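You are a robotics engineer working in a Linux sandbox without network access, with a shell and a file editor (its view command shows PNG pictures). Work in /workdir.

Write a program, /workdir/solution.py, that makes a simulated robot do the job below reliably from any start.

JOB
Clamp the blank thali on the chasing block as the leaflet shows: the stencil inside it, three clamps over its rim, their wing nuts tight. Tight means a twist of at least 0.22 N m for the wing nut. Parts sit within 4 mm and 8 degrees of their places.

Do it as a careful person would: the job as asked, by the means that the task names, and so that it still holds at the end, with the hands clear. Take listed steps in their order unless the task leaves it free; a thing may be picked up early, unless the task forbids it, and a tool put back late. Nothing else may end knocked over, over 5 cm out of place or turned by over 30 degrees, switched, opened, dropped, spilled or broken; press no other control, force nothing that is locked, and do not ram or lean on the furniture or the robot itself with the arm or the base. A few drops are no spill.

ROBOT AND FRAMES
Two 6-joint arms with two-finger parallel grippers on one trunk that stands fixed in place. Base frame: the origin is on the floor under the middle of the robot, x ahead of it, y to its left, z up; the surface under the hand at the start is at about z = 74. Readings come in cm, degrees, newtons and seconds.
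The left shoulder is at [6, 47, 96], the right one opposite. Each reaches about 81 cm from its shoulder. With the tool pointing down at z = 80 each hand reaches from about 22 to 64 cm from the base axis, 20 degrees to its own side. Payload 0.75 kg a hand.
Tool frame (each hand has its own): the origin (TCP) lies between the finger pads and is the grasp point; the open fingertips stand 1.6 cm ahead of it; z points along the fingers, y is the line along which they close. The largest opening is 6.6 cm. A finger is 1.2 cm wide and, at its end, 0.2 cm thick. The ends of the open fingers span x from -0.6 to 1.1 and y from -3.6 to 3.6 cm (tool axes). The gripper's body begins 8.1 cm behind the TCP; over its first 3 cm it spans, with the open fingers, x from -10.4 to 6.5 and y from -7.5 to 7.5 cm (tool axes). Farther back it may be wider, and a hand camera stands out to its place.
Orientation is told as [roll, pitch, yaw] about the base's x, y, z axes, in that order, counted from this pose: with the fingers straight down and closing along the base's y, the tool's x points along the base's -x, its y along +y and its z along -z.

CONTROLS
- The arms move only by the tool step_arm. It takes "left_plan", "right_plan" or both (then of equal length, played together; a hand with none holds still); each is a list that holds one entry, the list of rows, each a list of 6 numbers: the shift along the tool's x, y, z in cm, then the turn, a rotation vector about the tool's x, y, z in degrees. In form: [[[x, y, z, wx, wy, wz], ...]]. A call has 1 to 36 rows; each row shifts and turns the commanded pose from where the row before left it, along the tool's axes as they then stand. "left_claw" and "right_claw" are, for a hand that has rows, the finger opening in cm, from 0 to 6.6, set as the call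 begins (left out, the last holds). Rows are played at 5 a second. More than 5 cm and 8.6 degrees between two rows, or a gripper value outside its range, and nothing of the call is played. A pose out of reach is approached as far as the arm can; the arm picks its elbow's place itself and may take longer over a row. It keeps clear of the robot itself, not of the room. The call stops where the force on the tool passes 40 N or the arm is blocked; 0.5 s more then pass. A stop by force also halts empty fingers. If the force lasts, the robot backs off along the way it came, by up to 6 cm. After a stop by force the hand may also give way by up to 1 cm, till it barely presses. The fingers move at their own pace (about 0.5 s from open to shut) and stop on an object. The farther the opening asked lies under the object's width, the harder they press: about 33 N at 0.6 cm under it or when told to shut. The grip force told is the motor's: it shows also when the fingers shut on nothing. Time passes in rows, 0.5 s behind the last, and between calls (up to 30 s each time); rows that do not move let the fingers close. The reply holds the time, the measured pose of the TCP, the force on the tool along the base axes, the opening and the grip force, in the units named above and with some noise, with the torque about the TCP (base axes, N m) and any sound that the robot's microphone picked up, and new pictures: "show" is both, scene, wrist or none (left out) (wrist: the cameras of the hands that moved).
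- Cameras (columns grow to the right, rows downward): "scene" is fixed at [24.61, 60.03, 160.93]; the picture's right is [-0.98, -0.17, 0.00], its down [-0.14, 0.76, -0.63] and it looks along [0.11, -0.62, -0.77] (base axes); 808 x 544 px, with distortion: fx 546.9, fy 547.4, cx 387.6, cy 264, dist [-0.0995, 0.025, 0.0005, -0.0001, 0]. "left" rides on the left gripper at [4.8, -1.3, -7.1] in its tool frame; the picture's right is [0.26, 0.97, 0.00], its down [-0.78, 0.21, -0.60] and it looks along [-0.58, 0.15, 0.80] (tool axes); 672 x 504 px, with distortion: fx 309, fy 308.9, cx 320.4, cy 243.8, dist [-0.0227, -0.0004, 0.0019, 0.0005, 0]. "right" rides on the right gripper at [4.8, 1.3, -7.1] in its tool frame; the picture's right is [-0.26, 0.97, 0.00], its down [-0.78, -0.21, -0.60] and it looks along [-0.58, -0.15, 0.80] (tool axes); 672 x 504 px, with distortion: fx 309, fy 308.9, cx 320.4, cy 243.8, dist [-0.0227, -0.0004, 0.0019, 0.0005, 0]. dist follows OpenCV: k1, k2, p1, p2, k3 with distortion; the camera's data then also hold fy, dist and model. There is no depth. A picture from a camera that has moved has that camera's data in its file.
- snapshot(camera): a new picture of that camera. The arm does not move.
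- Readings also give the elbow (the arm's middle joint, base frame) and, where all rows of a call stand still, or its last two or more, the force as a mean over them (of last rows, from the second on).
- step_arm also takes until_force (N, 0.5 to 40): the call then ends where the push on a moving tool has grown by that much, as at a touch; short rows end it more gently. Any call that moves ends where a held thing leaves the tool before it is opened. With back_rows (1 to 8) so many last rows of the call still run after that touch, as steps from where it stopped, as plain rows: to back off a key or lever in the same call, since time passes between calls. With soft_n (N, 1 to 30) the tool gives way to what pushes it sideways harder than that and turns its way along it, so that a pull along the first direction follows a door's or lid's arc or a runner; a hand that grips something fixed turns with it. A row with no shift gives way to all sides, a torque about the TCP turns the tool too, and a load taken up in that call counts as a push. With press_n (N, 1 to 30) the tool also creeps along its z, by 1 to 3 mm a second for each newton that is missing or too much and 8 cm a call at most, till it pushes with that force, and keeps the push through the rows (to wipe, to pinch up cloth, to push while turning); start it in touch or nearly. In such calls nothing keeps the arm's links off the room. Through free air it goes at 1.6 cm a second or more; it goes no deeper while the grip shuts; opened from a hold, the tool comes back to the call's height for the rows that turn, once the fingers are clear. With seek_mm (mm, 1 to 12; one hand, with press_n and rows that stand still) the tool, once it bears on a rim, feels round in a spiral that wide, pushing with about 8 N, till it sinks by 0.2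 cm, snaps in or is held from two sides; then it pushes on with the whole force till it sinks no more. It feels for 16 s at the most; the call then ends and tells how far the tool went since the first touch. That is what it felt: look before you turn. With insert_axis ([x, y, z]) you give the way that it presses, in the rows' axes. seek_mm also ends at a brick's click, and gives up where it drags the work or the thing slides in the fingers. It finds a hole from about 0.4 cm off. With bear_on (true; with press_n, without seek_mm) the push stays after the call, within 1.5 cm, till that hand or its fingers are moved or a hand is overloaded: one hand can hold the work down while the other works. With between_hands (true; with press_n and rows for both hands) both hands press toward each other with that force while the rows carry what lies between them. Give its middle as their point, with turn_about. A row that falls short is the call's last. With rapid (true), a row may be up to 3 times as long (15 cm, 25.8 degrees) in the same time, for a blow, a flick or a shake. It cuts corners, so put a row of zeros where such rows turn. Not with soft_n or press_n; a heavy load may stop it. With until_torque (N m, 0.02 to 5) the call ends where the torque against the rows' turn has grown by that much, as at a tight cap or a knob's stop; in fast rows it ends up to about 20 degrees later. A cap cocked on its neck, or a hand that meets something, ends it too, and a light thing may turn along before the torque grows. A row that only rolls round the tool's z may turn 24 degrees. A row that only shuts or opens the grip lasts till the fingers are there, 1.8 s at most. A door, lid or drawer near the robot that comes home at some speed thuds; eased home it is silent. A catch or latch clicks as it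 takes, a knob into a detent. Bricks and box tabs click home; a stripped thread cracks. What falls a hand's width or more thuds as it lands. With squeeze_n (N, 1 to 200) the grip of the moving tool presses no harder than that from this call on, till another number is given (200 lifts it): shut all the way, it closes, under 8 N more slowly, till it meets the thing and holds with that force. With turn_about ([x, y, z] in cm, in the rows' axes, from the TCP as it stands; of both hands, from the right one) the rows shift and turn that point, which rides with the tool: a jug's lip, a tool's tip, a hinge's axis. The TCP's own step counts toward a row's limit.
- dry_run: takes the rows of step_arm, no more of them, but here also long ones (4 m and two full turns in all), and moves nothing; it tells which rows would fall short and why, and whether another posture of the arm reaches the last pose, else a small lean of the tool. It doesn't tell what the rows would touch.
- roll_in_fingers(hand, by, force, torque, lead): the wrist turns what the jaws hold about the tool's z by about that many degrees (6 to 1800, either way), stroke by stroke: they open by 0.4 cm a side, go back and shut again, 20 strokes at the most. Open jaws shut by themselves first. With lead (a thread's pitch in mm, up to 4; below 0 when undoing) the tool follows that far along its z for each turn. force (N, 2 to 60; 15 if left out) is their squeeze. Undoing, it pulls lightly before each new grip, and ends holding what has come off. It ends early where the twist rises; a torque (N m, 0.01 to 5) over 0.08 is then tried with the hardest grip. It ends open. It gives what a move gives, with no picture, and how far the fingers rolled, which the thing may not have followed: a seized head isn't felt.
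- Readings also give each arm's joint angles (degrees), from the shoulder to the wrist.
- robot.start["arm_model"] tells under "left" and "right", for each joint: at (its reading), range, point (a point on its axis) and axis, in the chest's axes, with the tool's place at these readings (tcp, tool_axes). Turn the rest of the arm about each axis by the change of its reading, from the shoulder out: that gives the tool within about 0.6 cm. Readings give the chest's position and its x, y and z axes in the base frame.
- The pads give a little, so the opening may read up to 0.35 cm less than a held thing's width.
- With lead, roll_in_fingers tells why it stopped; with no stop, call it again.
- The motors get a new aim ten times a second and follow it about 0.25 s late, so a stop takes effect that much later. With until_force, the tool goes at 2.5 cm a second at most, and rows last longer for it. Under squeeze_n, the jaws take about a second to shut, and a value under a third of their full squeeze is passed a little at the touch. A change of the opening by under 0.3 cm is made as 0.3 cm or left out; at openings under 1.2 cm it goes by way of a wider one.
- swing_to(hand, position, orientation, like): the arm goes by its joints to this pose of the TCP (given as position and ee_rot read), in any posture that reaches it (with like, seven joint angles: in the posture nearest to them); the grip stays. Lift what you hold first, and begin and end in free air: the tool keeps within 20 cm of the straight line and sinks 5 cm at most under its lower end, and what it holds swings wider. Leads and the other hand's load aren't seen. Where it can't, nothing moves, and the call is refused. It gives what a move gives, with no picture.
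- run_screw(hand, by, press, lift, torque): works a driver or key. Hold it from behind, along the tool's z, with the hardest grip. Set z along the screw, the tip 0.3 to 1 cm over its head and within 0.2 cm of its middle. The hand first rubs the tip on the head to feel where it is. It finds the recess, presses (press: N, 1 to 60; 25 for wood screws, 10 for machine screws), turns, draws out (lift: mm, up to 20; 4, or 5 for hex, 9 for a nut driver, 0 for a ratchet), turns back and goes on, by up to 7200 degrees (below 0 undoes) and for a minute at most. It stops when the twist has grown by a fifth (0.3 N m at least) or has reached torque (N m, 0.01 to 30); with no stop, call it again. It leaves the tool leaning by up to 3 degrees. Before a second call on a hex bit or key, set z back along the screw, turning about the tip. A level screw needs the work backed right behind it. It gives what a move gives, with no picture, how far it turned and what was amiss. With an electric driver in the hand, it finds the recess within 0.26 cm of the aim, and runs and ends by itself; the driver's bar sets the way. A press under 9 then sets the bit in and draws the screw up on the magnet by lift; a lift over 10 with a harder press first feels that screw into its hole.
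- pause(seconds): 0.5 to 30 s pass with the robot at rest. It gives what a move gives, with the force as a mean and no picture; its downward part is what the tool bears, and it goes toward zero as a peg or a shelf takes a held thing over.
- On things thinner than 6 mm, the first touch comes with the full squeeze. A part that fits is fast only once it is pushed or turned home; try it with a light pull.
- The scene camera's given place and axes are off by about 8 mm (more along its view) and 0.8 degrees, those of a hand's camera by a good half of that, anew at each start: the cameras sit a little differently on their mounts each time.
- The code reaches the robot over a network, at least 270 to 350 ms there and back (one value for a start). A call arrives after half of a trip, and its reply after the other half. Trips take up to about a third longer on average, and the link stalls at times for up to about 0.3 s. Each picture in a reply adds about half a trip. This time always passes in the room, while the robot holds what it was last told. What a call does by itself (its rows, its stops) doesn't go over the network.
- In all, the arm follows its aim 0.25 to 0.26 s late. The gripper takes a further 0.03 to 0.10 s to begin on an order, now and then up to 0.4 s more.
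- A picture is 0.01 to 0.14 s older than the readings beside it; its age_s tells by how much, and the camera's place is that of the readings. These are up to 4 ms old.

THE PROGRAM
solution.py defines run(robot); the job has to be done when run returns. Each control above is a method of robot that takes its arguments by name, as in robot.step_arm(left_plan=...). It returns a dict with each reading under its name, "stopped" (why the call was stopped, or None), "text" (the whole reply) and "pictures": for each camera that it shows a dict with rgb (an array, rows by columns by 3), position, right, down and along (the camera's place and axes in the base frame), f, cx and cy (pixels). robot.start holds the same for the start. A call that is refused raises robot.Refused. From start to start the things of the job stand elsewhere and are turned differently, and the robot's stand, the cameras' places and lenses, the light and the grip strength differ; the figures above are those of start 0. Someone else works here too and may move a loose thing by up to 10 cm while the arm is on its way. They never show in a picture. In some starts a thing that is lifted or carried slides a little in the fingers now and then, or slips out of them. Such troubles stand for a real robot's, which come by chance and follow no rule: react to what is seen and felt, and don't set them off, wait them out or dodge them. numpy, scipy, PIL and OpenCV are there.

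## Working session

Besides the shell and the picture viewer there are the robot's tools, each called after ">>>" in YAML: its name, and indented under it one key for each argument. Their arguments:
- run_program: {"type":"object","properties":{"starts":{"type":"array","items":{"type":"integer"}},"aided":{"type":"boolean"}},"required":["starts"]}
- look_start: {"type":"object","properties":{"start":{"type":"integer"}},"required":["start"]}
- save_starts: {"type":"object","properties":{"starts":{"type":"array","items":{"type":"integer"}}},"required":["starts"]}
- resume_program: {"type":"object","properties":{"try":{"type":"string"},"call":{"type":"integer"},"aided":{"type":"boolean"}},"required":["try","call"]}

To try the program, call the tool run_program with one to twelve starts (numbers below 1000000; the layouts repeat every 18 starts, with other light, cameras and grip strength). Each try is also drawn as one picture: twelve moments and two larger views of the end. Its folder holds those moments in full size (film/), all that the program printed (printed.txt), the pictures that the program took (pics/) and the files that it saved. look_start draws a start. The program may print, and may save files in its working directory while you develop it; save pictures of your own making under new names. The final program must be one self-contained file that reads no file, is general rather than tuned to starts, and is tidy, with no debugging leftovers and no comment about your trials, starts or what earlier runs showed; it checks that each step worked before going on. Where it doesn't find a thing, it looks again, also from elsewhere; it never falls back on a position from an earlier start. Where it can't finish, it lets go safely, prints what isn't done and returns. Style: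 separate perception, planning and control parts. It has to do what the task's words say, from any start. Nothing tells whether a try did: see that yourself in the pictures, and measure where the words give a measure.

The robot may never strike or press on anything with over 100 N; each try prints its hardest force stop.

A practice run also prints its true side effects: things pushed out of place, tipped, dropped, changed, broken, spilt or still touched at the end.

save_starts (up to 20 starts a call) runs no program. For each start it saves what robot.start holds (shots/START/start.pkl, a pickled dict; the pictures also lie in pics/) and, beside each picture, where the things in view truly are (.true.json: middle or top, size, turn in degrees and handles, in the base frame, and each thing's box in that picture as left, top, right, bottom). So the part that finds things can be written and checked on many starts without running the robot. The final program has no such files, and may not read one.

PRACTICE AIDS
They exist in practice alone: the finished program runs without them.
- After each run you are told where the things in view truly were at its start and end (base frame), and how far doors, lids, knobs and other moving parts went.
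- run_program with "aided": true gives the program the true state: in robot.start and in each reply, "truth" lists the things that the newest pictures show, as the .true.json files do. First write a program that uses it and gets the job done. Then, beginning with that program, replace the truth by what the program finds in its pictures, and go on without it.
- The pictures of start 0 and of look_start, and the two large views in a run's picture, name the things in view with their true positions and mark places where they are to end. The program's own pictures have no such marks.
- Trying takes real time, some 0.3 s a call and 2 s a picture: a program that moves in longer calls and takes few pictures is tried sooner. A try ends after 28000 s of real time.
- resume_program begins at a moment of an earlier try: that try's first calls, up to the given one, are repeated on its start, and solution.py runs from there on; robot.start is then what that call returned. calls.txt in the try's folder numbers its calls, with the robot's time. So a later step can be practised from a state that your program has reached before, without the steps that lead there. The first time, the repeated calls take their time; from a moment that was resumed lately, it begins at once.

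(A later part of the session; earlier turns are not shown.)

>>> run_program:
  starts: [218,219,220,221,222,223,224,225,226]

```text
start 218: the program ran to its end; ended at 1734 s after 746 calls; force stops 0; side effects: none; picture: runs/037_start218/film.png
truly, at the start (base frame, cm): chasing block middle [52.1, -5.4, 79.9], turned -90.0 degrees; blank brass thali middle [56.1, 20.1, 76.2], turned -90.0 degrees; leaf stencil middle [57.4, -30.4, 76.9], turned -90.0 degrees; step clamp middle [36.7, -23.6, 75.1], turned -173.0 degrees; step clamp middle [35.8, -40.4, 75.1], turned -116.0 degrees; step clamp middle [45.9, -42.5, 75.2], turned 72.0 degrees; wing nut middle [35.5, 27.9, 75.0], turned 177.0 degrees; wing nut middle [34.7, 19.2, 74.9], turned 10.0 degrees; wing nut middle [40.3, 20.1, 75.9], turned 88.0 degrees; chasing set board middle [51.6, -5.4, 76.2], turned -90.0 degrees
truly, at the end (base frame, cm): chasing block middle [51.5, -4.1, 79.9], turned -92.0 degrees; blank brass thali middle [51.6, -4.0, 81.0], turned -140.0 degrees; leaf stencil middle [51.5, -4.0, 82.0], turned -62.0 degrees; step clamp middle [46.7, 5.0, 81.3], turned 119.0 degrees; step clamp middle [46.1, -12.8, 81.3], turned -122.0 degrees; step clamp middle [61.8, -4.4, 81.3], turned -1.0 degrees; wing nut middle [61.8, -4.5, 84.1], turned -72.0 degrees; wing nut middle [46.0, -12.8, 84.1], turned 19.0 degrees; wing nut middle [46.7, 5.0, 84.1], turned 67.0 degrees
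The thali is clamped, with the stencil inside and all three wing nuts tight.

start 219: the program ran to its end; ended at 1742 s after 715 calls; force stops 1, the hardest at 40 N; side effects: none; picture: runs/037_start219/film.png
truly, at the start (base frame, cm): chasing block middle [52.1, -5.4, 79.9], turned -90.0 degrees; blank brass thali middle [56.1, 20.1, 76.2], turned -90.0 degrees; leaf stencil middle [57.4, -30.4, 76.9], turned -90.0 degrees; step clamp middle [48.0, -44.8, 75.0], turned 30.0 degrees; step clamp middle [36.1, -34.0, 75.1], turned 148.0 degrees; step clamp middle [38.7, -23.5, 76.8], turned 145.0 degrees; wing nut middle [35.7, 21.2, 75.0], turned 128.0 degrees; wing nut middle [43.8, 19.6, 75.9], turned 118.0 degrees; wing nut middle [35.3, 29.4, 75.0], turned -173.0 degrees; chasing set board middle [51.6, -5.4, 76.2], turned -90.0 degrees
truly, at the end (base frame, cm): chasing block middle [51.4, -4.2, 79.9], turned -89.0 degrees; blank brass thali middle [51.4, -4.2, 81.0], turned -143.0 degrees; leaf stencil middle [51.5, -4.0, 82.0], turned -59.0 degrees; step clamp middle [46.1, 4.6, 81.3], turned 120.0 degrees; step clamp middle [46.5, -13.2, 81.3], turned -119.0 degrees; step clamp middle [61.7, -4.0, 81.3], turned 2.0 degrees; wing nut middle [46.4, -13.2, 84.1], turned 30.0 degrees; wing nut middle [46.1, 4.6, 84.1], turned 68.0 degrees; wing nut middle [61.7, -4.0, 84.1], turned -147.0 degrees
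The thali is clamped, with the stencil inside and all three wing nuts tight.

start 220: the program ran to its end; ended at 1665 s after 696 calls; force stops 0; side effects: none; picture: runs/037_start220/film.png
truly, at the start (base frame, cm): chasing block middle [52.1, -5.4, 79.9], turned -90.0 degrees; blank brass thali middle [57.1, 30.1, 76.2], turned 15.0 degrees; leaf stencil middle [58.3, -40.7, 76.9], turned 120.0 degrees; step clamp middle [35.9, -24.0, 75.2], turned 22.0 degrees; step clamp middle [36.9, -31.8, 75.8], turned -94.0 degrees; step clamp middle [42.1, -43.2, 75.2], turned 116.0 degrees; wing nut middle [43.5, 14.2, 76.0], turned -88.0 degrees; wing nut middle [35.1, 15.7, 75.0], turned 25.0 degrees; wing nut middle [34.7, -14.6, 74.8], turned -121.0 degrees; chasing set board middle [51.6, -5.4, 76.2], turned -90.0 degrees
truly, at the end (base frame, cm): chasing block middle [51.6, -3.9, 79.9], turned -92.0 degrees; blank brass thali middle [51.8, -3.9, 81.0], turned -26.0 degrees; leaf stencil middle [51.8, -3.8, 82.0], turned 118.0 degrees; step clamp middle [61.9, -4.3, 81.3], turned -2.0 degrees; step clamp middle [46.2, -12.7, 81.3], turned -122.0 degrees; step clamp middle [46.7, 5.2, 81.3], turned 120.0 degrees; wing nut middle [46.7, 5.2, 84.1], turned 31.0 degrees; wing nut middle [46.1, -12.7, 84.1], turned 20.0 degrees; wing nut middle [61.8, -4.2, 84.1], turned -169.0 degrees
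The thali is clamped, with the stencil inside and all three wing nuts tight.

start 221: the program ran to its end; ended at 1864 s after 794 calls; force stops 1, the hardest at 40 N; side effects: none; picture: runs/037_start221/film.png
truly, at the start (base frame, cm): chasing block middle [51.0, -3.8, 79.9], turned -92.0 degrees; blank brass thali middle [59.1, 26.0, 76.2], turned -94.0 degrees; leaf stencil middle [59.5, -36.8, 76.9], turned -95.0 degrees; step clamp middle [44.0, -20.4, 75.8], turned -82.0 degrees; step clamp middle [33.9, -28.8, 75.2], turned -65.0 degrees; step clamp middle [38.2, -40.4, 75.1], turned -164.0 degrees; wing nut middle [43.0, 14.8, 76.0], turned 113.0 degrees; wing nut middle [42.6, 24.1, 76.0], turned -19.0 degrees; wing nut middle [37.2, 14.9, 75.9], turned -94.0 degrees; chasing set board middle [50.5, -3.7, 76.2], turned -92.0 degrees
truly, at the end (base frame, cm): chasing block middle [51.4, -3.9, 79.9], turned -88.0 degrees; blank brass thali middle [51.5, -3.8, 81.0], turned -172.0 degrees; leaf stencil middle [51.5, -3.9, 82.0], turned -28.0 degrees; step clamp middle [61.7, -3.5, 81.3], turned 1.0 degrees; step clamp middle [46.6, -12.9, 81.3], turned -119.0 degrees; step clamp middle [46.0, 4.9, 81.3], turned 122.0 degrees; wing nut middle [46.6, -13.0, 84.1], turned 11.0 degrees; wing nut middle [45.9, 4.8, 84.1], turned 28.0 degrees; wing nut middle [61.7, -3.5, 84.1], turned -57.0 degrees
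The thali is clamped, with the stencil inside and all three wing nuts tight.

start 222: the program ran to its end; ended at 1774 s after 733 calls; force stops 0; side effects: none; picture: runs/037_start222/film.png
truly, at the start (base frame, cm): chasing block middle [47.1, -0.4, 79.9], turned -90.0 degrees; blank brass thali middle [51.5, 27.2, 76.2], turned 2.0 degrees; leaf stencil middle [52.0, -33.7, 76.9], turned 96.0 degrees; step clamp middle [30.3, 4.4, 75.0], turned 121.0 degrees; step clamp middle [32.0, -36.3, 74.8], turned -38.0 degrees; step clamp middle [31.6, -22.2, 75.1], turned -125.0 degrees; wing nut middle [35.9, 37.8, 74.7], turned 171.0 degrees; wing nut middle [29.9, 13.2, 74.9], turned -25.0 degrees; wing nut middle [29.9, -8.0, 74.9], turned 111.0 degrees; chasing set board middle [46.6, -0.4, 76.2], turned -90.0 degrees
truly, at the end (base frame, cm): chasing block middle [47.4, -0.4, 79.9], turned -90.0 degrees; blank brass thali middle [47.6, -0.4, 81.0], turned -37.0 degrees; leaf stencil middle [47.5, -0.6, 82.0], turned 179.0 degrees; step clamp middle [57.7, -0.6, 81.3], turned 0.0 degrees; step clamp middle [42.4, 8.5, 81.3], turned 120.0 degrees; step clamp middle [42.3, -9.4, 81.3], turned -123.0 degrees; wing nut middle [57.7, -0.5, 84.1], turned 45.0 degrees; wing nut middle [42.2, -9.3, 84.1], turned 4.0 degrees; wing nut middle [42.3, 8.5, 84.1], turned 119.0 degrees
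The thali is clamped, with the stencil inside and all three wing nuts tight.

start 223: the program ran to its end; ended at 1700 s after 693 calls; force stops 0; side effects: none; picture: runs/037_start223/film.png
truly, at the start (base frame, cm): chasing block middle [39.4, -11.6, 79.9], turned -9.0 degrees; blank brass thali middle [46.1, 15.1, 76.2], turned -90.0 degrees; leaf stencil middle [50.1, -42.2, 76.9], turned 91.0 degrees; step clamp middle [24.8, -45.6, 74.6], turned -84.0 degrees; step clamp middle [24.8, -35.3, 75.0], turned 118.0 degrees; step clamp middle [37.1, -42.6, 75.8], turned -54.0 degrees; wing nut middle [33.3, 19.5, 76.0], turned 75.0 degrees; wing nut middle [25.6, 16.3, 75.0], turned 8.0 degrees; wing nut middle [30.8, 27.1, 74.8], turned 138.0 degrees; chasing set board middle [41.6, -10.4, 76.2], turned -90.0 degrees; chasing block leaflet middle [72.3, -7.9, 87.3], turned -89.0 degrees
truly, at the end (base frame, cm): chasing block middle [38.8, -11.4, 79.9], turned -5.0 degrees; blank brass thali middle [38.8, -11.2, 81.0], turned -142.0 degrees; leaf stencil middle [38.7, -11.4, 82.0], turned 144.0 degrees; step clamp middle [29.4, -15.8, 81.3], turned -155.0 degrees; step clamp middle [39.6, -1.2, 81.3], turned 86.0 degrees; step clamp middle [47.2, -17.3, 81.3], turned -35.0 degrees; wing nut middle [39.6, -1.2, 84.1], turned 109.0 degrees; wing nut middle [47.2, -17.3, 84.1], turned -16.0 degrees; wing nut middle [29.4, -15.8, 84.1], turned -47.0 degrees; chasing set board middle [41.6, -10.4, 76.2], turned -90.0 degrees
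The thali is clamped, with the stencil inside and all three wing nuts tight.

start 224: the program ran to its end; ended at 2001 s after 804 calls; force stops 0; side effects: none; picture: runs/037_start224/film.png
truly, at the start (base frame, cm): chasing block middle [51.4, -6.2, 79.9], turned -91.0 degrees; blank brass thali middle [55.6, 19.3, 76.2], turned -91.0 degrees; leaf stencil middle [56.4, -38.8, 76.9], turned 170.0 degrees; step clamp middle [49.4, -24.7, 75.8], turned -52.0 degrees; step clamp middle [35.1, -34.3, 75.2], turned -4.0 degrees; step clamp middle [32.6, -19.8, 75.0], turned 84.0 degrees; wing nut middle [34.7, 18.6, 75.0], turned -119.0 degrees; wing nut middle [33.7, 5.8, 74.8], turned 14.0 degrees; wing nut middle [41.3, 20.1, 75.9], turned 29.0 degrees; chasing set board middle [50.9, -6.2, 76.2], turned -91.0 degrees
truly, at the end (base frame, cm): chasing block middle [49.6, -4.8, 79.9], turned -91.0 degrees; blank brass thali middle [49.8, -4.8, 81.0], turned -135.0 degrees; leaf stencil middle [49.7, -4.7, 82.0], turned 179.0 degrees; step clamp middle [44.4, -13.6, 81.3], turned -123.0 degrees; step clamp middle [44.6, 4.2, 81.3], turned 121.0 degrees; step clamp middle [59.9, -4.9, 81.3], turned -2.0 degrees; wing nut middle [44.4, -13.6, 84.1], turned -39.0 degrees; wing nut middle [59.9, -4.8, 84.1], turned -80.0 degrees; wing nut middle [44.6, 4.2, 84.1], turned -10.0 degrees
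The thali is clamped, with the stencil inside and all three wing nuts tight.

start 225: the program ran to its end; ended at 1940 s after 786 calls; force stops 1, the hardest at 40 N; side effects: none; picture: runs/037_start225/film.png
truly, at the start (base frame, cm): chasing block middle [37.1, -5.4, 79.9], turned -90.0 degrees; blank brass thali middle [41.1, 20.1, 76.2], turned -90.0 degrees; leaf stencil middle [42.4, -30.4, 76.9], turned -90.0 degrees; step clamp middle [20.2, -23.0, 74.6], turned 91.0 degrees; step clamp middle [23.5, -30.9, 76.8], turned -136.0 degrees; step clamp middle [30.5, -34.3, 76.8], turned 54.0 degrees; wing nut middle [24.3, 29.6, 76.0], turned -46.0 degrees; wing nut middle [28.5, 23.9, 75.9], turned -22.0 degrees; wing nut middle [23.3, 18.7, 75.9], turned -156.0 degrees; chasing set board middle [36.6, -5.4, 76.2], turned -90.0 degrees; chasing block leaflet middle [64.7, -7.4, 87.3], turned -88.0 degrees
truly, at the end (base frame, cm): chasing block middle [36.9, -5.2, 79.9], turned -91.0 degrees; blank brass thali middle [37.0, -5.1, 81.0], turned -120.0 degrees; leaf stencil middle [37.1, -5.1, 82.0], turned -60.0 degrees; step clamp middle [31.8, 3.8, 81.3], turned 119.0 degrees; step clamp middle [31.7, -14.1, 81.3], turned -122.0 degrees; step clamp middle [47.2, -5.3, 81.3], turned -1.0 degrees; wing nut middle [31.9, 3.8, 84.1], turned -73.0 degrees; wing nut middle [47.2, -5.3, 84.1], turned -134.0 degrees; wing nut middle [31.7, -14.0, 84.1], turned 84.0 degrees; chasing set board middle [36.6, -5.4, 76.2], turned -90.0 degrees
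The thali is clamped, with the stencil inside and all three wing nuts tight.

start 226: the program ran to its end; ended at 1654 s after 747 calls; force stops 0; side effects: none; picture: runs/037_start226/film.png
truly, at the start (base frame, cm): chasing block middle [42.1, -10.4, 79.9], turned -90.0 degrees; blank brass thali middle [50.4, 24.1, 76.2], turned -57.0 degrees; leaf stencil middle [51.6, -43.1, 76.9], turned 90.0 degrees; step clamp middle [23.4, -29.7, 75.0], turned 81.0 degrees; step clamp middle [30.8, -47.9, 75.0], turned -33.0 degrees; step clamp middle [27.8, -38.5, 75.8], turned -82.0 degrees; wing nut middle [24.4, 19.4, 74.7], turned -90.0 degrees; wing nut middle [34.9, 26.6, 75.0], turned 11.0 degrees; wing nut middle [33.7, 14.8, 76.0], turned -11.0 degrees; chasing set board middle [41.6, -10.4, 76.2], turned -90.0 degrees; chasing block leaflet middle [68.6, -10.4, 87.3], turned -90.0 degrees
truly, at the end (base frame, cm): chasing block middle [42.2, -10.7, 79.9], turned -109.0 degrees; blank brass thali middle [42.3, -10.5, 81.0], turned -133.0 degrees; leaf stencil middle [42.3, -10.7, 82.0], turned 101.0 degrees; step clamp middle [51.9, -14.1, 81.3], turned -19.0 degrees; step clamp middle [40.3, -0.5, 81.3], turned 102.0 degrees; step clamp middle [34.5, -17.4, 81.3], turned -139.0 degrees; wing nut middle [40.3, -0.5, 84.1], turned -138.0 degrees; wing nut middle [34.4, -17.4, 84.1], turned -73.0 degrees; wing nut middle [51.9, -14.0, 84.1], turned -134.0 degrees; chasing set board middle [41.5, -10.4, 76.2], turned -90.0 degrees
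The thali is clamped, with the stencil inside and all three wing nuts tight.
```

>>> run_program:
  starts: [227,228,229,230,231,232,233,234,235]

```text
start 227: the program ran to its end; ended at 1915 s after 820 calls; force stops 2, the hardest at 40 N; side effects: none; picture: runs/038_start227/film.png
truly, at the start (base frame, cm): chasing block middle [52.1, -5.4, 79.9], turned -90.0 degrees; blank brass thali middle [56.8, 29.9, 76.2], turned 39.0 degrees; leaf stencil middle [58.1, -34.3, 76.9], turned 84.0 degrees; step clamp middle [36.2, -23.0, 76.0], turned -170.0 degrees; step clamp middle [38.3, -30.2, 75.8], turned -86.0 degrees; step clamp middle [45.1, -44.6, 74.6], turned 109.0 degrees; wing nut middle [34.1, 30.7, 74.8], turned -60.0 degrees; wing nut middle [35.3, 24.1, 74.8], turned -93.0 degrees; wing nut middle [34.5, -1.8, 74.9], turned 31.0 degrees; chasing set board middle [51.6, -5.4, 76.2], turned -90.0 degrees
truly, at the end (base frame, cm): chasing block middle [51.1, -4.1, 79.9], turned -91.0 degrees; blank brass thali middle [51.2, -4.0, 81.0], turned -11.0 degrees; leaf stencil middle [51.2, -4.2, 82.0], turned 119.0 degrees; step clamp middle [46.1, 4.8, 81.3], turned 120.0 degrees; step clamp middle [61.5, -4.4, 81.3], turned 2.0 degrees; step clamp middle [45.8, -13.0, 81.3], turned -121.0 degrees; wing nut middle [46.1, 4.9, 84.1], turned 19.0 degrees; wing nut middle [45.8, -13.0, 84.1], turned -45.0 degrees
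The thali is clamped, with the stencil inside and all three wing nuts tight.

start 228: the program ran to its end; ended at 2066 s after 833 calls; force stops 0; side effects: none; picture: runs/038_start228/film.png
truly, at the start (base frame, cm): chasing block middle [57.1, -0.4, 79.9], turned -90.0 degrees; blank brass thali middle [62.6, 28.8, 76.2], turned 79.0 degrees; leaf stencil middle [63.2, -34.4, 76.9], turned 166.0 degrees; step clamp middle [39.1, 0.8, 74.6], turned -67.0 degrees; step clamp middle [39.6, -27.5, 75.2], turned -18.0 degrees; step clamp middle [42.3, -37.0, 74.6], turned 146.0 degrees; wing nut middle [43.6, 31.6, 76.0], turned 134.0 degrees; wing nut middle [44.6, 24.2, 76.0], turned 27.0 degrees; wing nut middle [40.7, 16.7, 75.0], turned 61.0 degrees; chasing set board middle [56.6, -0.4, 76.2], turned -90.0 degrees
truly, at the end (base frame, cm): chasing block middle [55.5, -0.4, 79.9], turned -91.0 degrees; blank brass thali middle [55.5, -0.3, 81.0], turned 29.0 degrees; leaf stencil middle [55.6, -0.3, 82.0], turned 149.0 degrees; step clamp middle [50.6, 8.6, 81.3], turned 119.0 degrees; step clamp middle [50.2, -9.2, 81.3], turned -124.0 degrees; step clamp middle [65.8, -0.7, 81.3], turned 0.0 degrees; wing nut middle [65.8, -0.6, 84.1], turned -92.0 degrees; wing nut middle [50.5, 8.6, 84.1], turned -50.0 degrees; wing nut middle [50.1, -9.2, 84.1], turned -35.0 degrees
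The thali is clamped, with the stencil inside and all three wing nuts tight.

start 229: the program ran to its end; ended at 1662 s after 665 calls; force stops 0; side effects: none; picture: runs/038_start229/film.png
truly, at the start (base frame, cm): chasing block middle [37.4, -3.9, 79.9], turned 179.0 degrees; blank brass thali middle [44.6, 32.0, 76.2], turned 18.0 degrees; leaf stencil middle [46.7, -28.6, 76.9], turned -90.0 degrees; step clamp middle [26.8, -21.1, 76.3], turned -164.0 degrees; step clamp middle [25.8, -33.0, 75.2], turned 41.0 degrees; step clamp middle [30.2, -40.7, 75.2], turned 116.0 degrees; wing nut middle [26.9, 33.2, 75.0], turned -86.0 degrees; wing nut middle [24.3, 20.5, 75.1], turned -90.0 degrees; wing nut middle [30.8, 15.6, 75.9], turned -145.0 degrees; chasing set board middle [40.7, -3.7, 76.2], turned -90.0 degrees; chasing block leaflet middle [69.9, -5.7, 87.3], turned -91.0 degrees
truly, at the end (base frame, cm): chasing block middle [37.7, -4.1, 79.9], turned -179.0 degrees; blank brass thali middle [37.7, -4.0, 81.0], turned -98.0 degrees; leaf stencil middle [37.7, -4.0, 82.0], turned -59.0 degrees; step clamp middle [28.7, 0.9, 81.3], turned 156.0 degrees; step clamp middle [46.5, 1.3, 81.3], turned 32.0 degrees; step clamp middle [38.0, -14.3, 81.3], turned -93.0 degrees; wing nut middle [38.0, -14.4, 84.1], turned -48.0 degrees; wing nut middle [28.7, 0.9, 84.1], turned -42.0 degrees; wing nut middle [46.5, 1.3, 84.1], turned -40.0 degrees
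The thali is clamped, with the stencil inside and all three wing nuts tight.

start 230: the program ran to its end; ended at 1521 s after 646 calls; force stops 0; side effects: none; picture: runs/038_start230/film.png
truly, at the start (base frame, cm): chasing block middle [42.3, -6.6, 79.9], turned -90.0 degrees; blank brass thali middle [45.3, 28.5, 76.2], turned -101.0 degrees; leaf stencil middle [47.5, -31.6, 76.9], turned -90.0 degrees; step clamp middle [24.9, -33.0, 75.0], turned -109.0 degrees; step clamp middle [32.1, -28.2, 76.8], turned 0.0 degrees; step clamp middle [36.4, -37.7, 75.8], turned -90.0 degrees; wing nut middle [24.8, 18.7, 75.2], turned 54.0 degrees; wing nut middle [29.3, 30.6, 75.0], turned -32.0 degrees; wing nut middle [25.2, 10.4, 74.8], turned 85.0 degrees; chasing set board middle [41.8, -6.6, 76.2], turned -90.0 degrees; chasing block leaflet middle [70.5, -2.1, 87.3], turned -90.0 degrees
truly, at the end (base frame, cm): chasing block middle [42.6, -6.7, 79.9], turned -90.0 degrees; blank brass thali middle [42.7, -6.6, 81.0], turned -159.0 degrees; leaf stencil middle [42.7, -6.6, 82.0], turned -60.0 degrees; step clamp middle [52.9, -6.7, 81.3], turned 1.0 degrees; step clamp middle [37.4, 2.3, 81.3], turned 122.0 degrees; step clamp middle [37.5, -15.6, 81.3], turned -121.0 degrees; wing nut middle [52.9, -6.7, 84.1], turned 26.0 degrees; wing nut middle [37.5, 2.2, 84.1], turned -45.0 degrees; wing nut middle [37.4, -15.6, 84.1], turned 29.0 degrees; chasing set board middle [41.8, -6.6, 76.2], turned -90.0 degrees
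The thali is clamped, with the stencil inside and all three wing nuts tight.

start 231: the program ran to its end; ended at 1647 s after 679 calls; force stops 0; side effects: none; picture: runs/038_start231/film.png
truly, at the start (base frame, cm): chasing block middle [47.1, -0.4, 79.9], turned -90.0 degrees; blank brass thali middle [53.7, 31.4, 76.2], turned -177.0 degrees; leaf stencil middle [52.4, -25.4, 76.9], turned -90.0 degrees; step clamp middle [29.1, 1.7, 75.0], turned 108.0 degrees; step clamp middle [30.0, -9.9, 74.6], turned 100.0 degrees; step clamp middle [48.1, -37.9, 75.0], turned -151.0 degrees; wing nut middle [30.6, 33.5, 75.0], turned 78.0 degrees; wing nut middle [38.8, 28.9, 75.9], turned 14.0 degrees; wing nut middle [33.8, 17.3, 75.9], turned 127.0 degrees; chasing set board middle [46.6, -0.4, 76.2], turned -90.0 degrees
truly, at the end (base frame, cm): chasing block middle [47.6, -0.5, 79.9], turned -91.0 degrees; blank brass thali middle [47.7, -0.5, 81.0], turned 135.0 degrees; leaf stencil middle [47.6, -0.6, 82.0], turned -91.0 degrees; step clamp middle [42.6, 8.4, 81.3], turned 120.0 degrees; step clamp middle [42.4, -9.4, 81.3], turned -120.0 degrees; step clamp middle [58.0, -0.7, 81.3], turned -1.0 degrees; wing nut middle [42.4, -9.4, 84.1], turned -25.0 degrees; wing nut middle [42.6, 8.5, 84.1], turned -85.0 degrees; wing nut middle [57.9, -0.7, 84.1], turned -58.0 degrees
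The thali is clamped, with the stencil inside and all three wing nuts tight.

start 232: the program ran to its end; ended at 1762 s after 704 calls; force stops 0; side effects: none; picture: runs/038_start232/film.png
truly, at the start (base frame, cm): chasing block middle [45.8, -0.3, 79.9], turned -91.0 degrees; blank brass thali middle [50.1, 25.2, 76.2], turned -91.0 degrees; leaf stencil middle [55.3, -33.6, 76.9], turned -175.0 degrees; step clamp middle [41.6, -17.5, 75.8], turned 23.0 degrees; step clamp middle [41.4, -30.8, 75.8], turned -11.0 degrees; step clamp middle [32.4, -33.7, 76.8], turned -89.0 degrees; wing nut middle [43.4, 37.5, 74.9], turned 71.0 degrees; wing nut middle [34.6, 18.1, 76.0], turned -90.0 degrees; wing nut middle [28.3, 16.4, 74.8], turned -112.0 degrees; chasing set board middle [45.3, -0.3, 76.2], turned -91.0 degrees
truly, at the end (base frame, cm): chasing block middle [46.3, -0.3, 79.9], turned -92.0 degrees; blank brass thali middle [46.4, -0.4, 81.0], turned -132.0 degrees; leaf stencil middle [46.3, -0.4, 82.0], turned -120.0 degrees; step clamp middle [56.6, -0.7, 81.3], turned 0.0 degrees; step clamp middle [41.5, 8.8, 81.3], turned 119.0 degrees; step clamp middle [40.9, -9.1, 81.3], turned -118.0 degrees; wing nut middle [40.9, -9.1, 84.1], turned -73.0 degrees; wing nut middle [56.6, -0.7, 84.1], turned -102.0 degrees; wing nut middle [41.5, 8.7, 84.1], turned -59.0 degrees
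The thali is clamped, with the stencil inside and all three wing nuts tight.

start 233: the program ran to its end; ended at 2472 s after 1018 calls; force stops 0; side effects: none; picture: runs/038_start233/film.png
truly, at the start (base frame, cm): chasing block middle [51.6, -4.5, 79.9], turned -91.0 degrees; blank brass thali middle [60.9, 29.1, 76.2], turned 112.0 degrees; leaf stencil middle [56.4, -29.6, 76.9], turned -91.0 degrees; step clamp middle [45.0, -43.1, 75.0], turned -178.0 degrees; step clamp middle [32.7, -8.1, 75.0], turned 70.0 degrees; step clamp middle [34.7, -22.0, 75.7], turned -149.0 degrees; wing nut middle [41.7, 31.2, 75.7], turned 111.0 degrees; wing nut middle [40.2, 13.5, 76.0], turned 40.0 degrees; wing nut middle [34.5, 5.0, 74.9], turned 52.0 degrees; chasing set board middle [51.1, -4.5, 76.2], turned -91.0 degrees
truly, at the end (base frame, cm): chasing block middle [51.9, -4.4, 79.9], turned -82.0 degrees; blank brass thali middle [51.9, -4.4, 81.0], turned 71.0 degrees; leaf stencil middle [51.8, -4.3, 82.0], turned -52.0 degrees; step clamp middle [48.1, -14.0, 81.3], turned -113.0 degrees; step clamp middle [45.6, 3.7, 81.3], turned 132.0 degrees; step clamp middle [62.1, -2.9, 81.3], turned 5.0 degrees; wing nut middle [45.5, 3.7, 84.1], turned -13.0 degrees; wing nut middle [62.1, -2.9, 84.1], turned -61.0 degrees; wing nut middle [48.1, -14.0, 84.1], turned 149.0 degrees
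The thali is clamped, with the stencil inside and all three wing nuts tight.

start 234: the program ran to its end; ended at 1646 s after 663 calls; force stops 0; side effects: none; picture: runs/038_start234/film.png
truly, at the start (base frame, cm): chasing block middle [40.7, -2.0, 79.9], turned -92.0 degrees; blank brass thali middle [47.6, 25.2, 76.2], turned -2.0 degrees; leaf stencil middle [49.0, -35.5, 76.9], turned 60.0 degrees; step clamp middle [36.1, -20.3, 75.8], turned 1.0 degrees; step clamp middle [25.7, -26.1, 75.8], turned 95.0 degrees; step clamp middle [25.6, -36.9, 75.1], turned -55.0 degrees; wing nut middle [24.5, 16.0, 75.0], turned -69.0 degrees; wing nut middle [23.0, 26.3, 74.8], turned -70.0 degrees; wing nut middle [31.1, 18.2, 76.0], turned -132.0 degrees; chasing set board middle [40.2, -2.0, 76.2], turned -92.0 degrees; chasing block leaflet middle [72.0, 0.7, 87.3], turned -100.0 degrees
truly, at the end (base frame, cm): chasing block middle [41.2, -2.1, 79.9], turned -94.0 degrees; blank brass thali middle [41.3, -2.1, 81.0], turned -58.0 degrees; leaf stencil middle [41.2, -2.1, 82.0], turned 86.0 degrees; step clamp middle [35.4, -10.7, 81.3], turned -124.0 degrees; step clamp middle [36.6, 7.2, 81.3], turned 117.0 degrees; step clamp middle [51.4, -2.8, 81.3], turned -5.0 degrees; wing nut middle [35.4, -10.6, 84.1], turned -32.0 degrees; wing nut middle [51.4, -2.8, 84.1], turned -179.0 degrees; wing nut middle [36.6, 7.2, 84.1], turned -25.0 degrees
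The thali is clamped, with the stencil inside and all three wing nuts tight.

start 235: the program ran to its end; ended at 1551 s after 621 calls; force stops 0; side effects: none; picture: runs/038_start235/film.png
truly, at the start (base frame, cm): chasing block middle [41.6, -6.6, 79.9], turned -90.0 degrees; blank brass thali middle [45.3, 24.7, 76.2], turned 105.0 degrees; leaf stencil middle [50.6, -39.8, 76.9], turned 167.0 degrees; step clamp middle [25.3, -38.8, 75.2], turned -59.0 degrees; step clamp middle [37.1, -25.7, 75.8], turned 122.0 degrees; step clamp middle [37.3, -33.2, 75.8], turned -74.0 degrees; wing nut middle [41.2, 11.3, 76.0], turned 1.0 degrees; wing nut middle [26.0, 31.2, 74.8], turned 156.0 degrees; wing nut middle [29.6, 19.9, 76.0], turned -92.0 degrees; chasing set board middle [41.1, -6.6, 76.2], turned -90.0 degrees; chasing block leaflet middle [72.5, 2.4, 87.3], turned -103.0 degrees
truly, at the end (base frame, cm): chasing block middle [41.7, -6.7, 79.9], turned -92.0 degrees; blank brass thali middle [41.8, -6.7, 81.0], turned 103.0 degrees; leaf stencil middle [41.7, -6.6, 82.0], turned -152.0 degrees; step clamp middle [52.0, -7.1, 81.3], turned -2.0 degrees; step clamp middle [37.0, 2.5, 81.3], turned 117.0 degrees; step clamp middle [36.2, -15.3, 81.3], turned -123.0 degrees; wing nut middle [36.2, -15.4, 84.1], turned -70.0 degrees; wing nut middle [52.0, -7.1, 84.1], turned 11.0 degrees; wing nut middle [37.0, 2.5, 84.1], turned -90.0 degrees; chasing set board middle [41.1, -6.6, 76.2], turned -90.0 degrees
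The thali is clamped, with the stencil inside and all three wing nuts tight.
```

```bash
cd /workdir && cat dev/studpics.py | head -40; python3 dev/studpics.py 038_start227:61.5:-4.4; ls runs/038_start227 | head; cat runs/038_start227/printed.txt | tail -5
```

```text
import sys,glob,cv2,json,numpy as np,os
rows=[]
for a in sys.argv[1:]:
    g,x,y=a.split(':');P=np.array([float(x),float(y),83.5])
    d=glob.glob(f'/workdir/runs/{g}')[0];ims=[]
    fs=sorted(glob.glob(f'{d}/pics/*_left.png')+glob.glob(f'{d}/pics/*_right.png'),key=lambda f:-int(os.path.basename(f).split('_')[0]))
    for f in fs:
        c=json.load(open(f[:-3]+'json'));v=P-np.array(c['position']);z=v@c['along']
        if z<3:continue
        u,w=c['cx']+c['f']*(v@c['right'])/z,c['cy']+c['f']*(v@c['down'])/z
        if not(30<u<640 and 30<w<470) or not (w<150 or abs(u-330)<45):continue
        h=int(c['f']*5.5/z);im=cv2.copyMakeBorder(cv2.imread(f),400,400,400,400,0)
        im=cv2.resize(im[int(w)+400-h:int(w)+400+h,int(u)+400-h:int(u)+400+h],(260,260),interpolation=cv2.INTER_CUBIC)
        cv2.putText(im,g[9:]+' '+os.path.basename(f)[:-4],(5,16),0,.55,(0,255,255),2);ims.append(im)
        if len(ims)==5:break
    rows.append(np.hstack(ims+[0*ims[0]]*(5-len(ims))))
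cv2.imwrite('/workdir/view/g.png',np.vstack(rows))
calls.txt
film
film.png
pics
printed.txt
solution.py
The thali is clamped, with the stencil inside and all three wing nuts tight.
```

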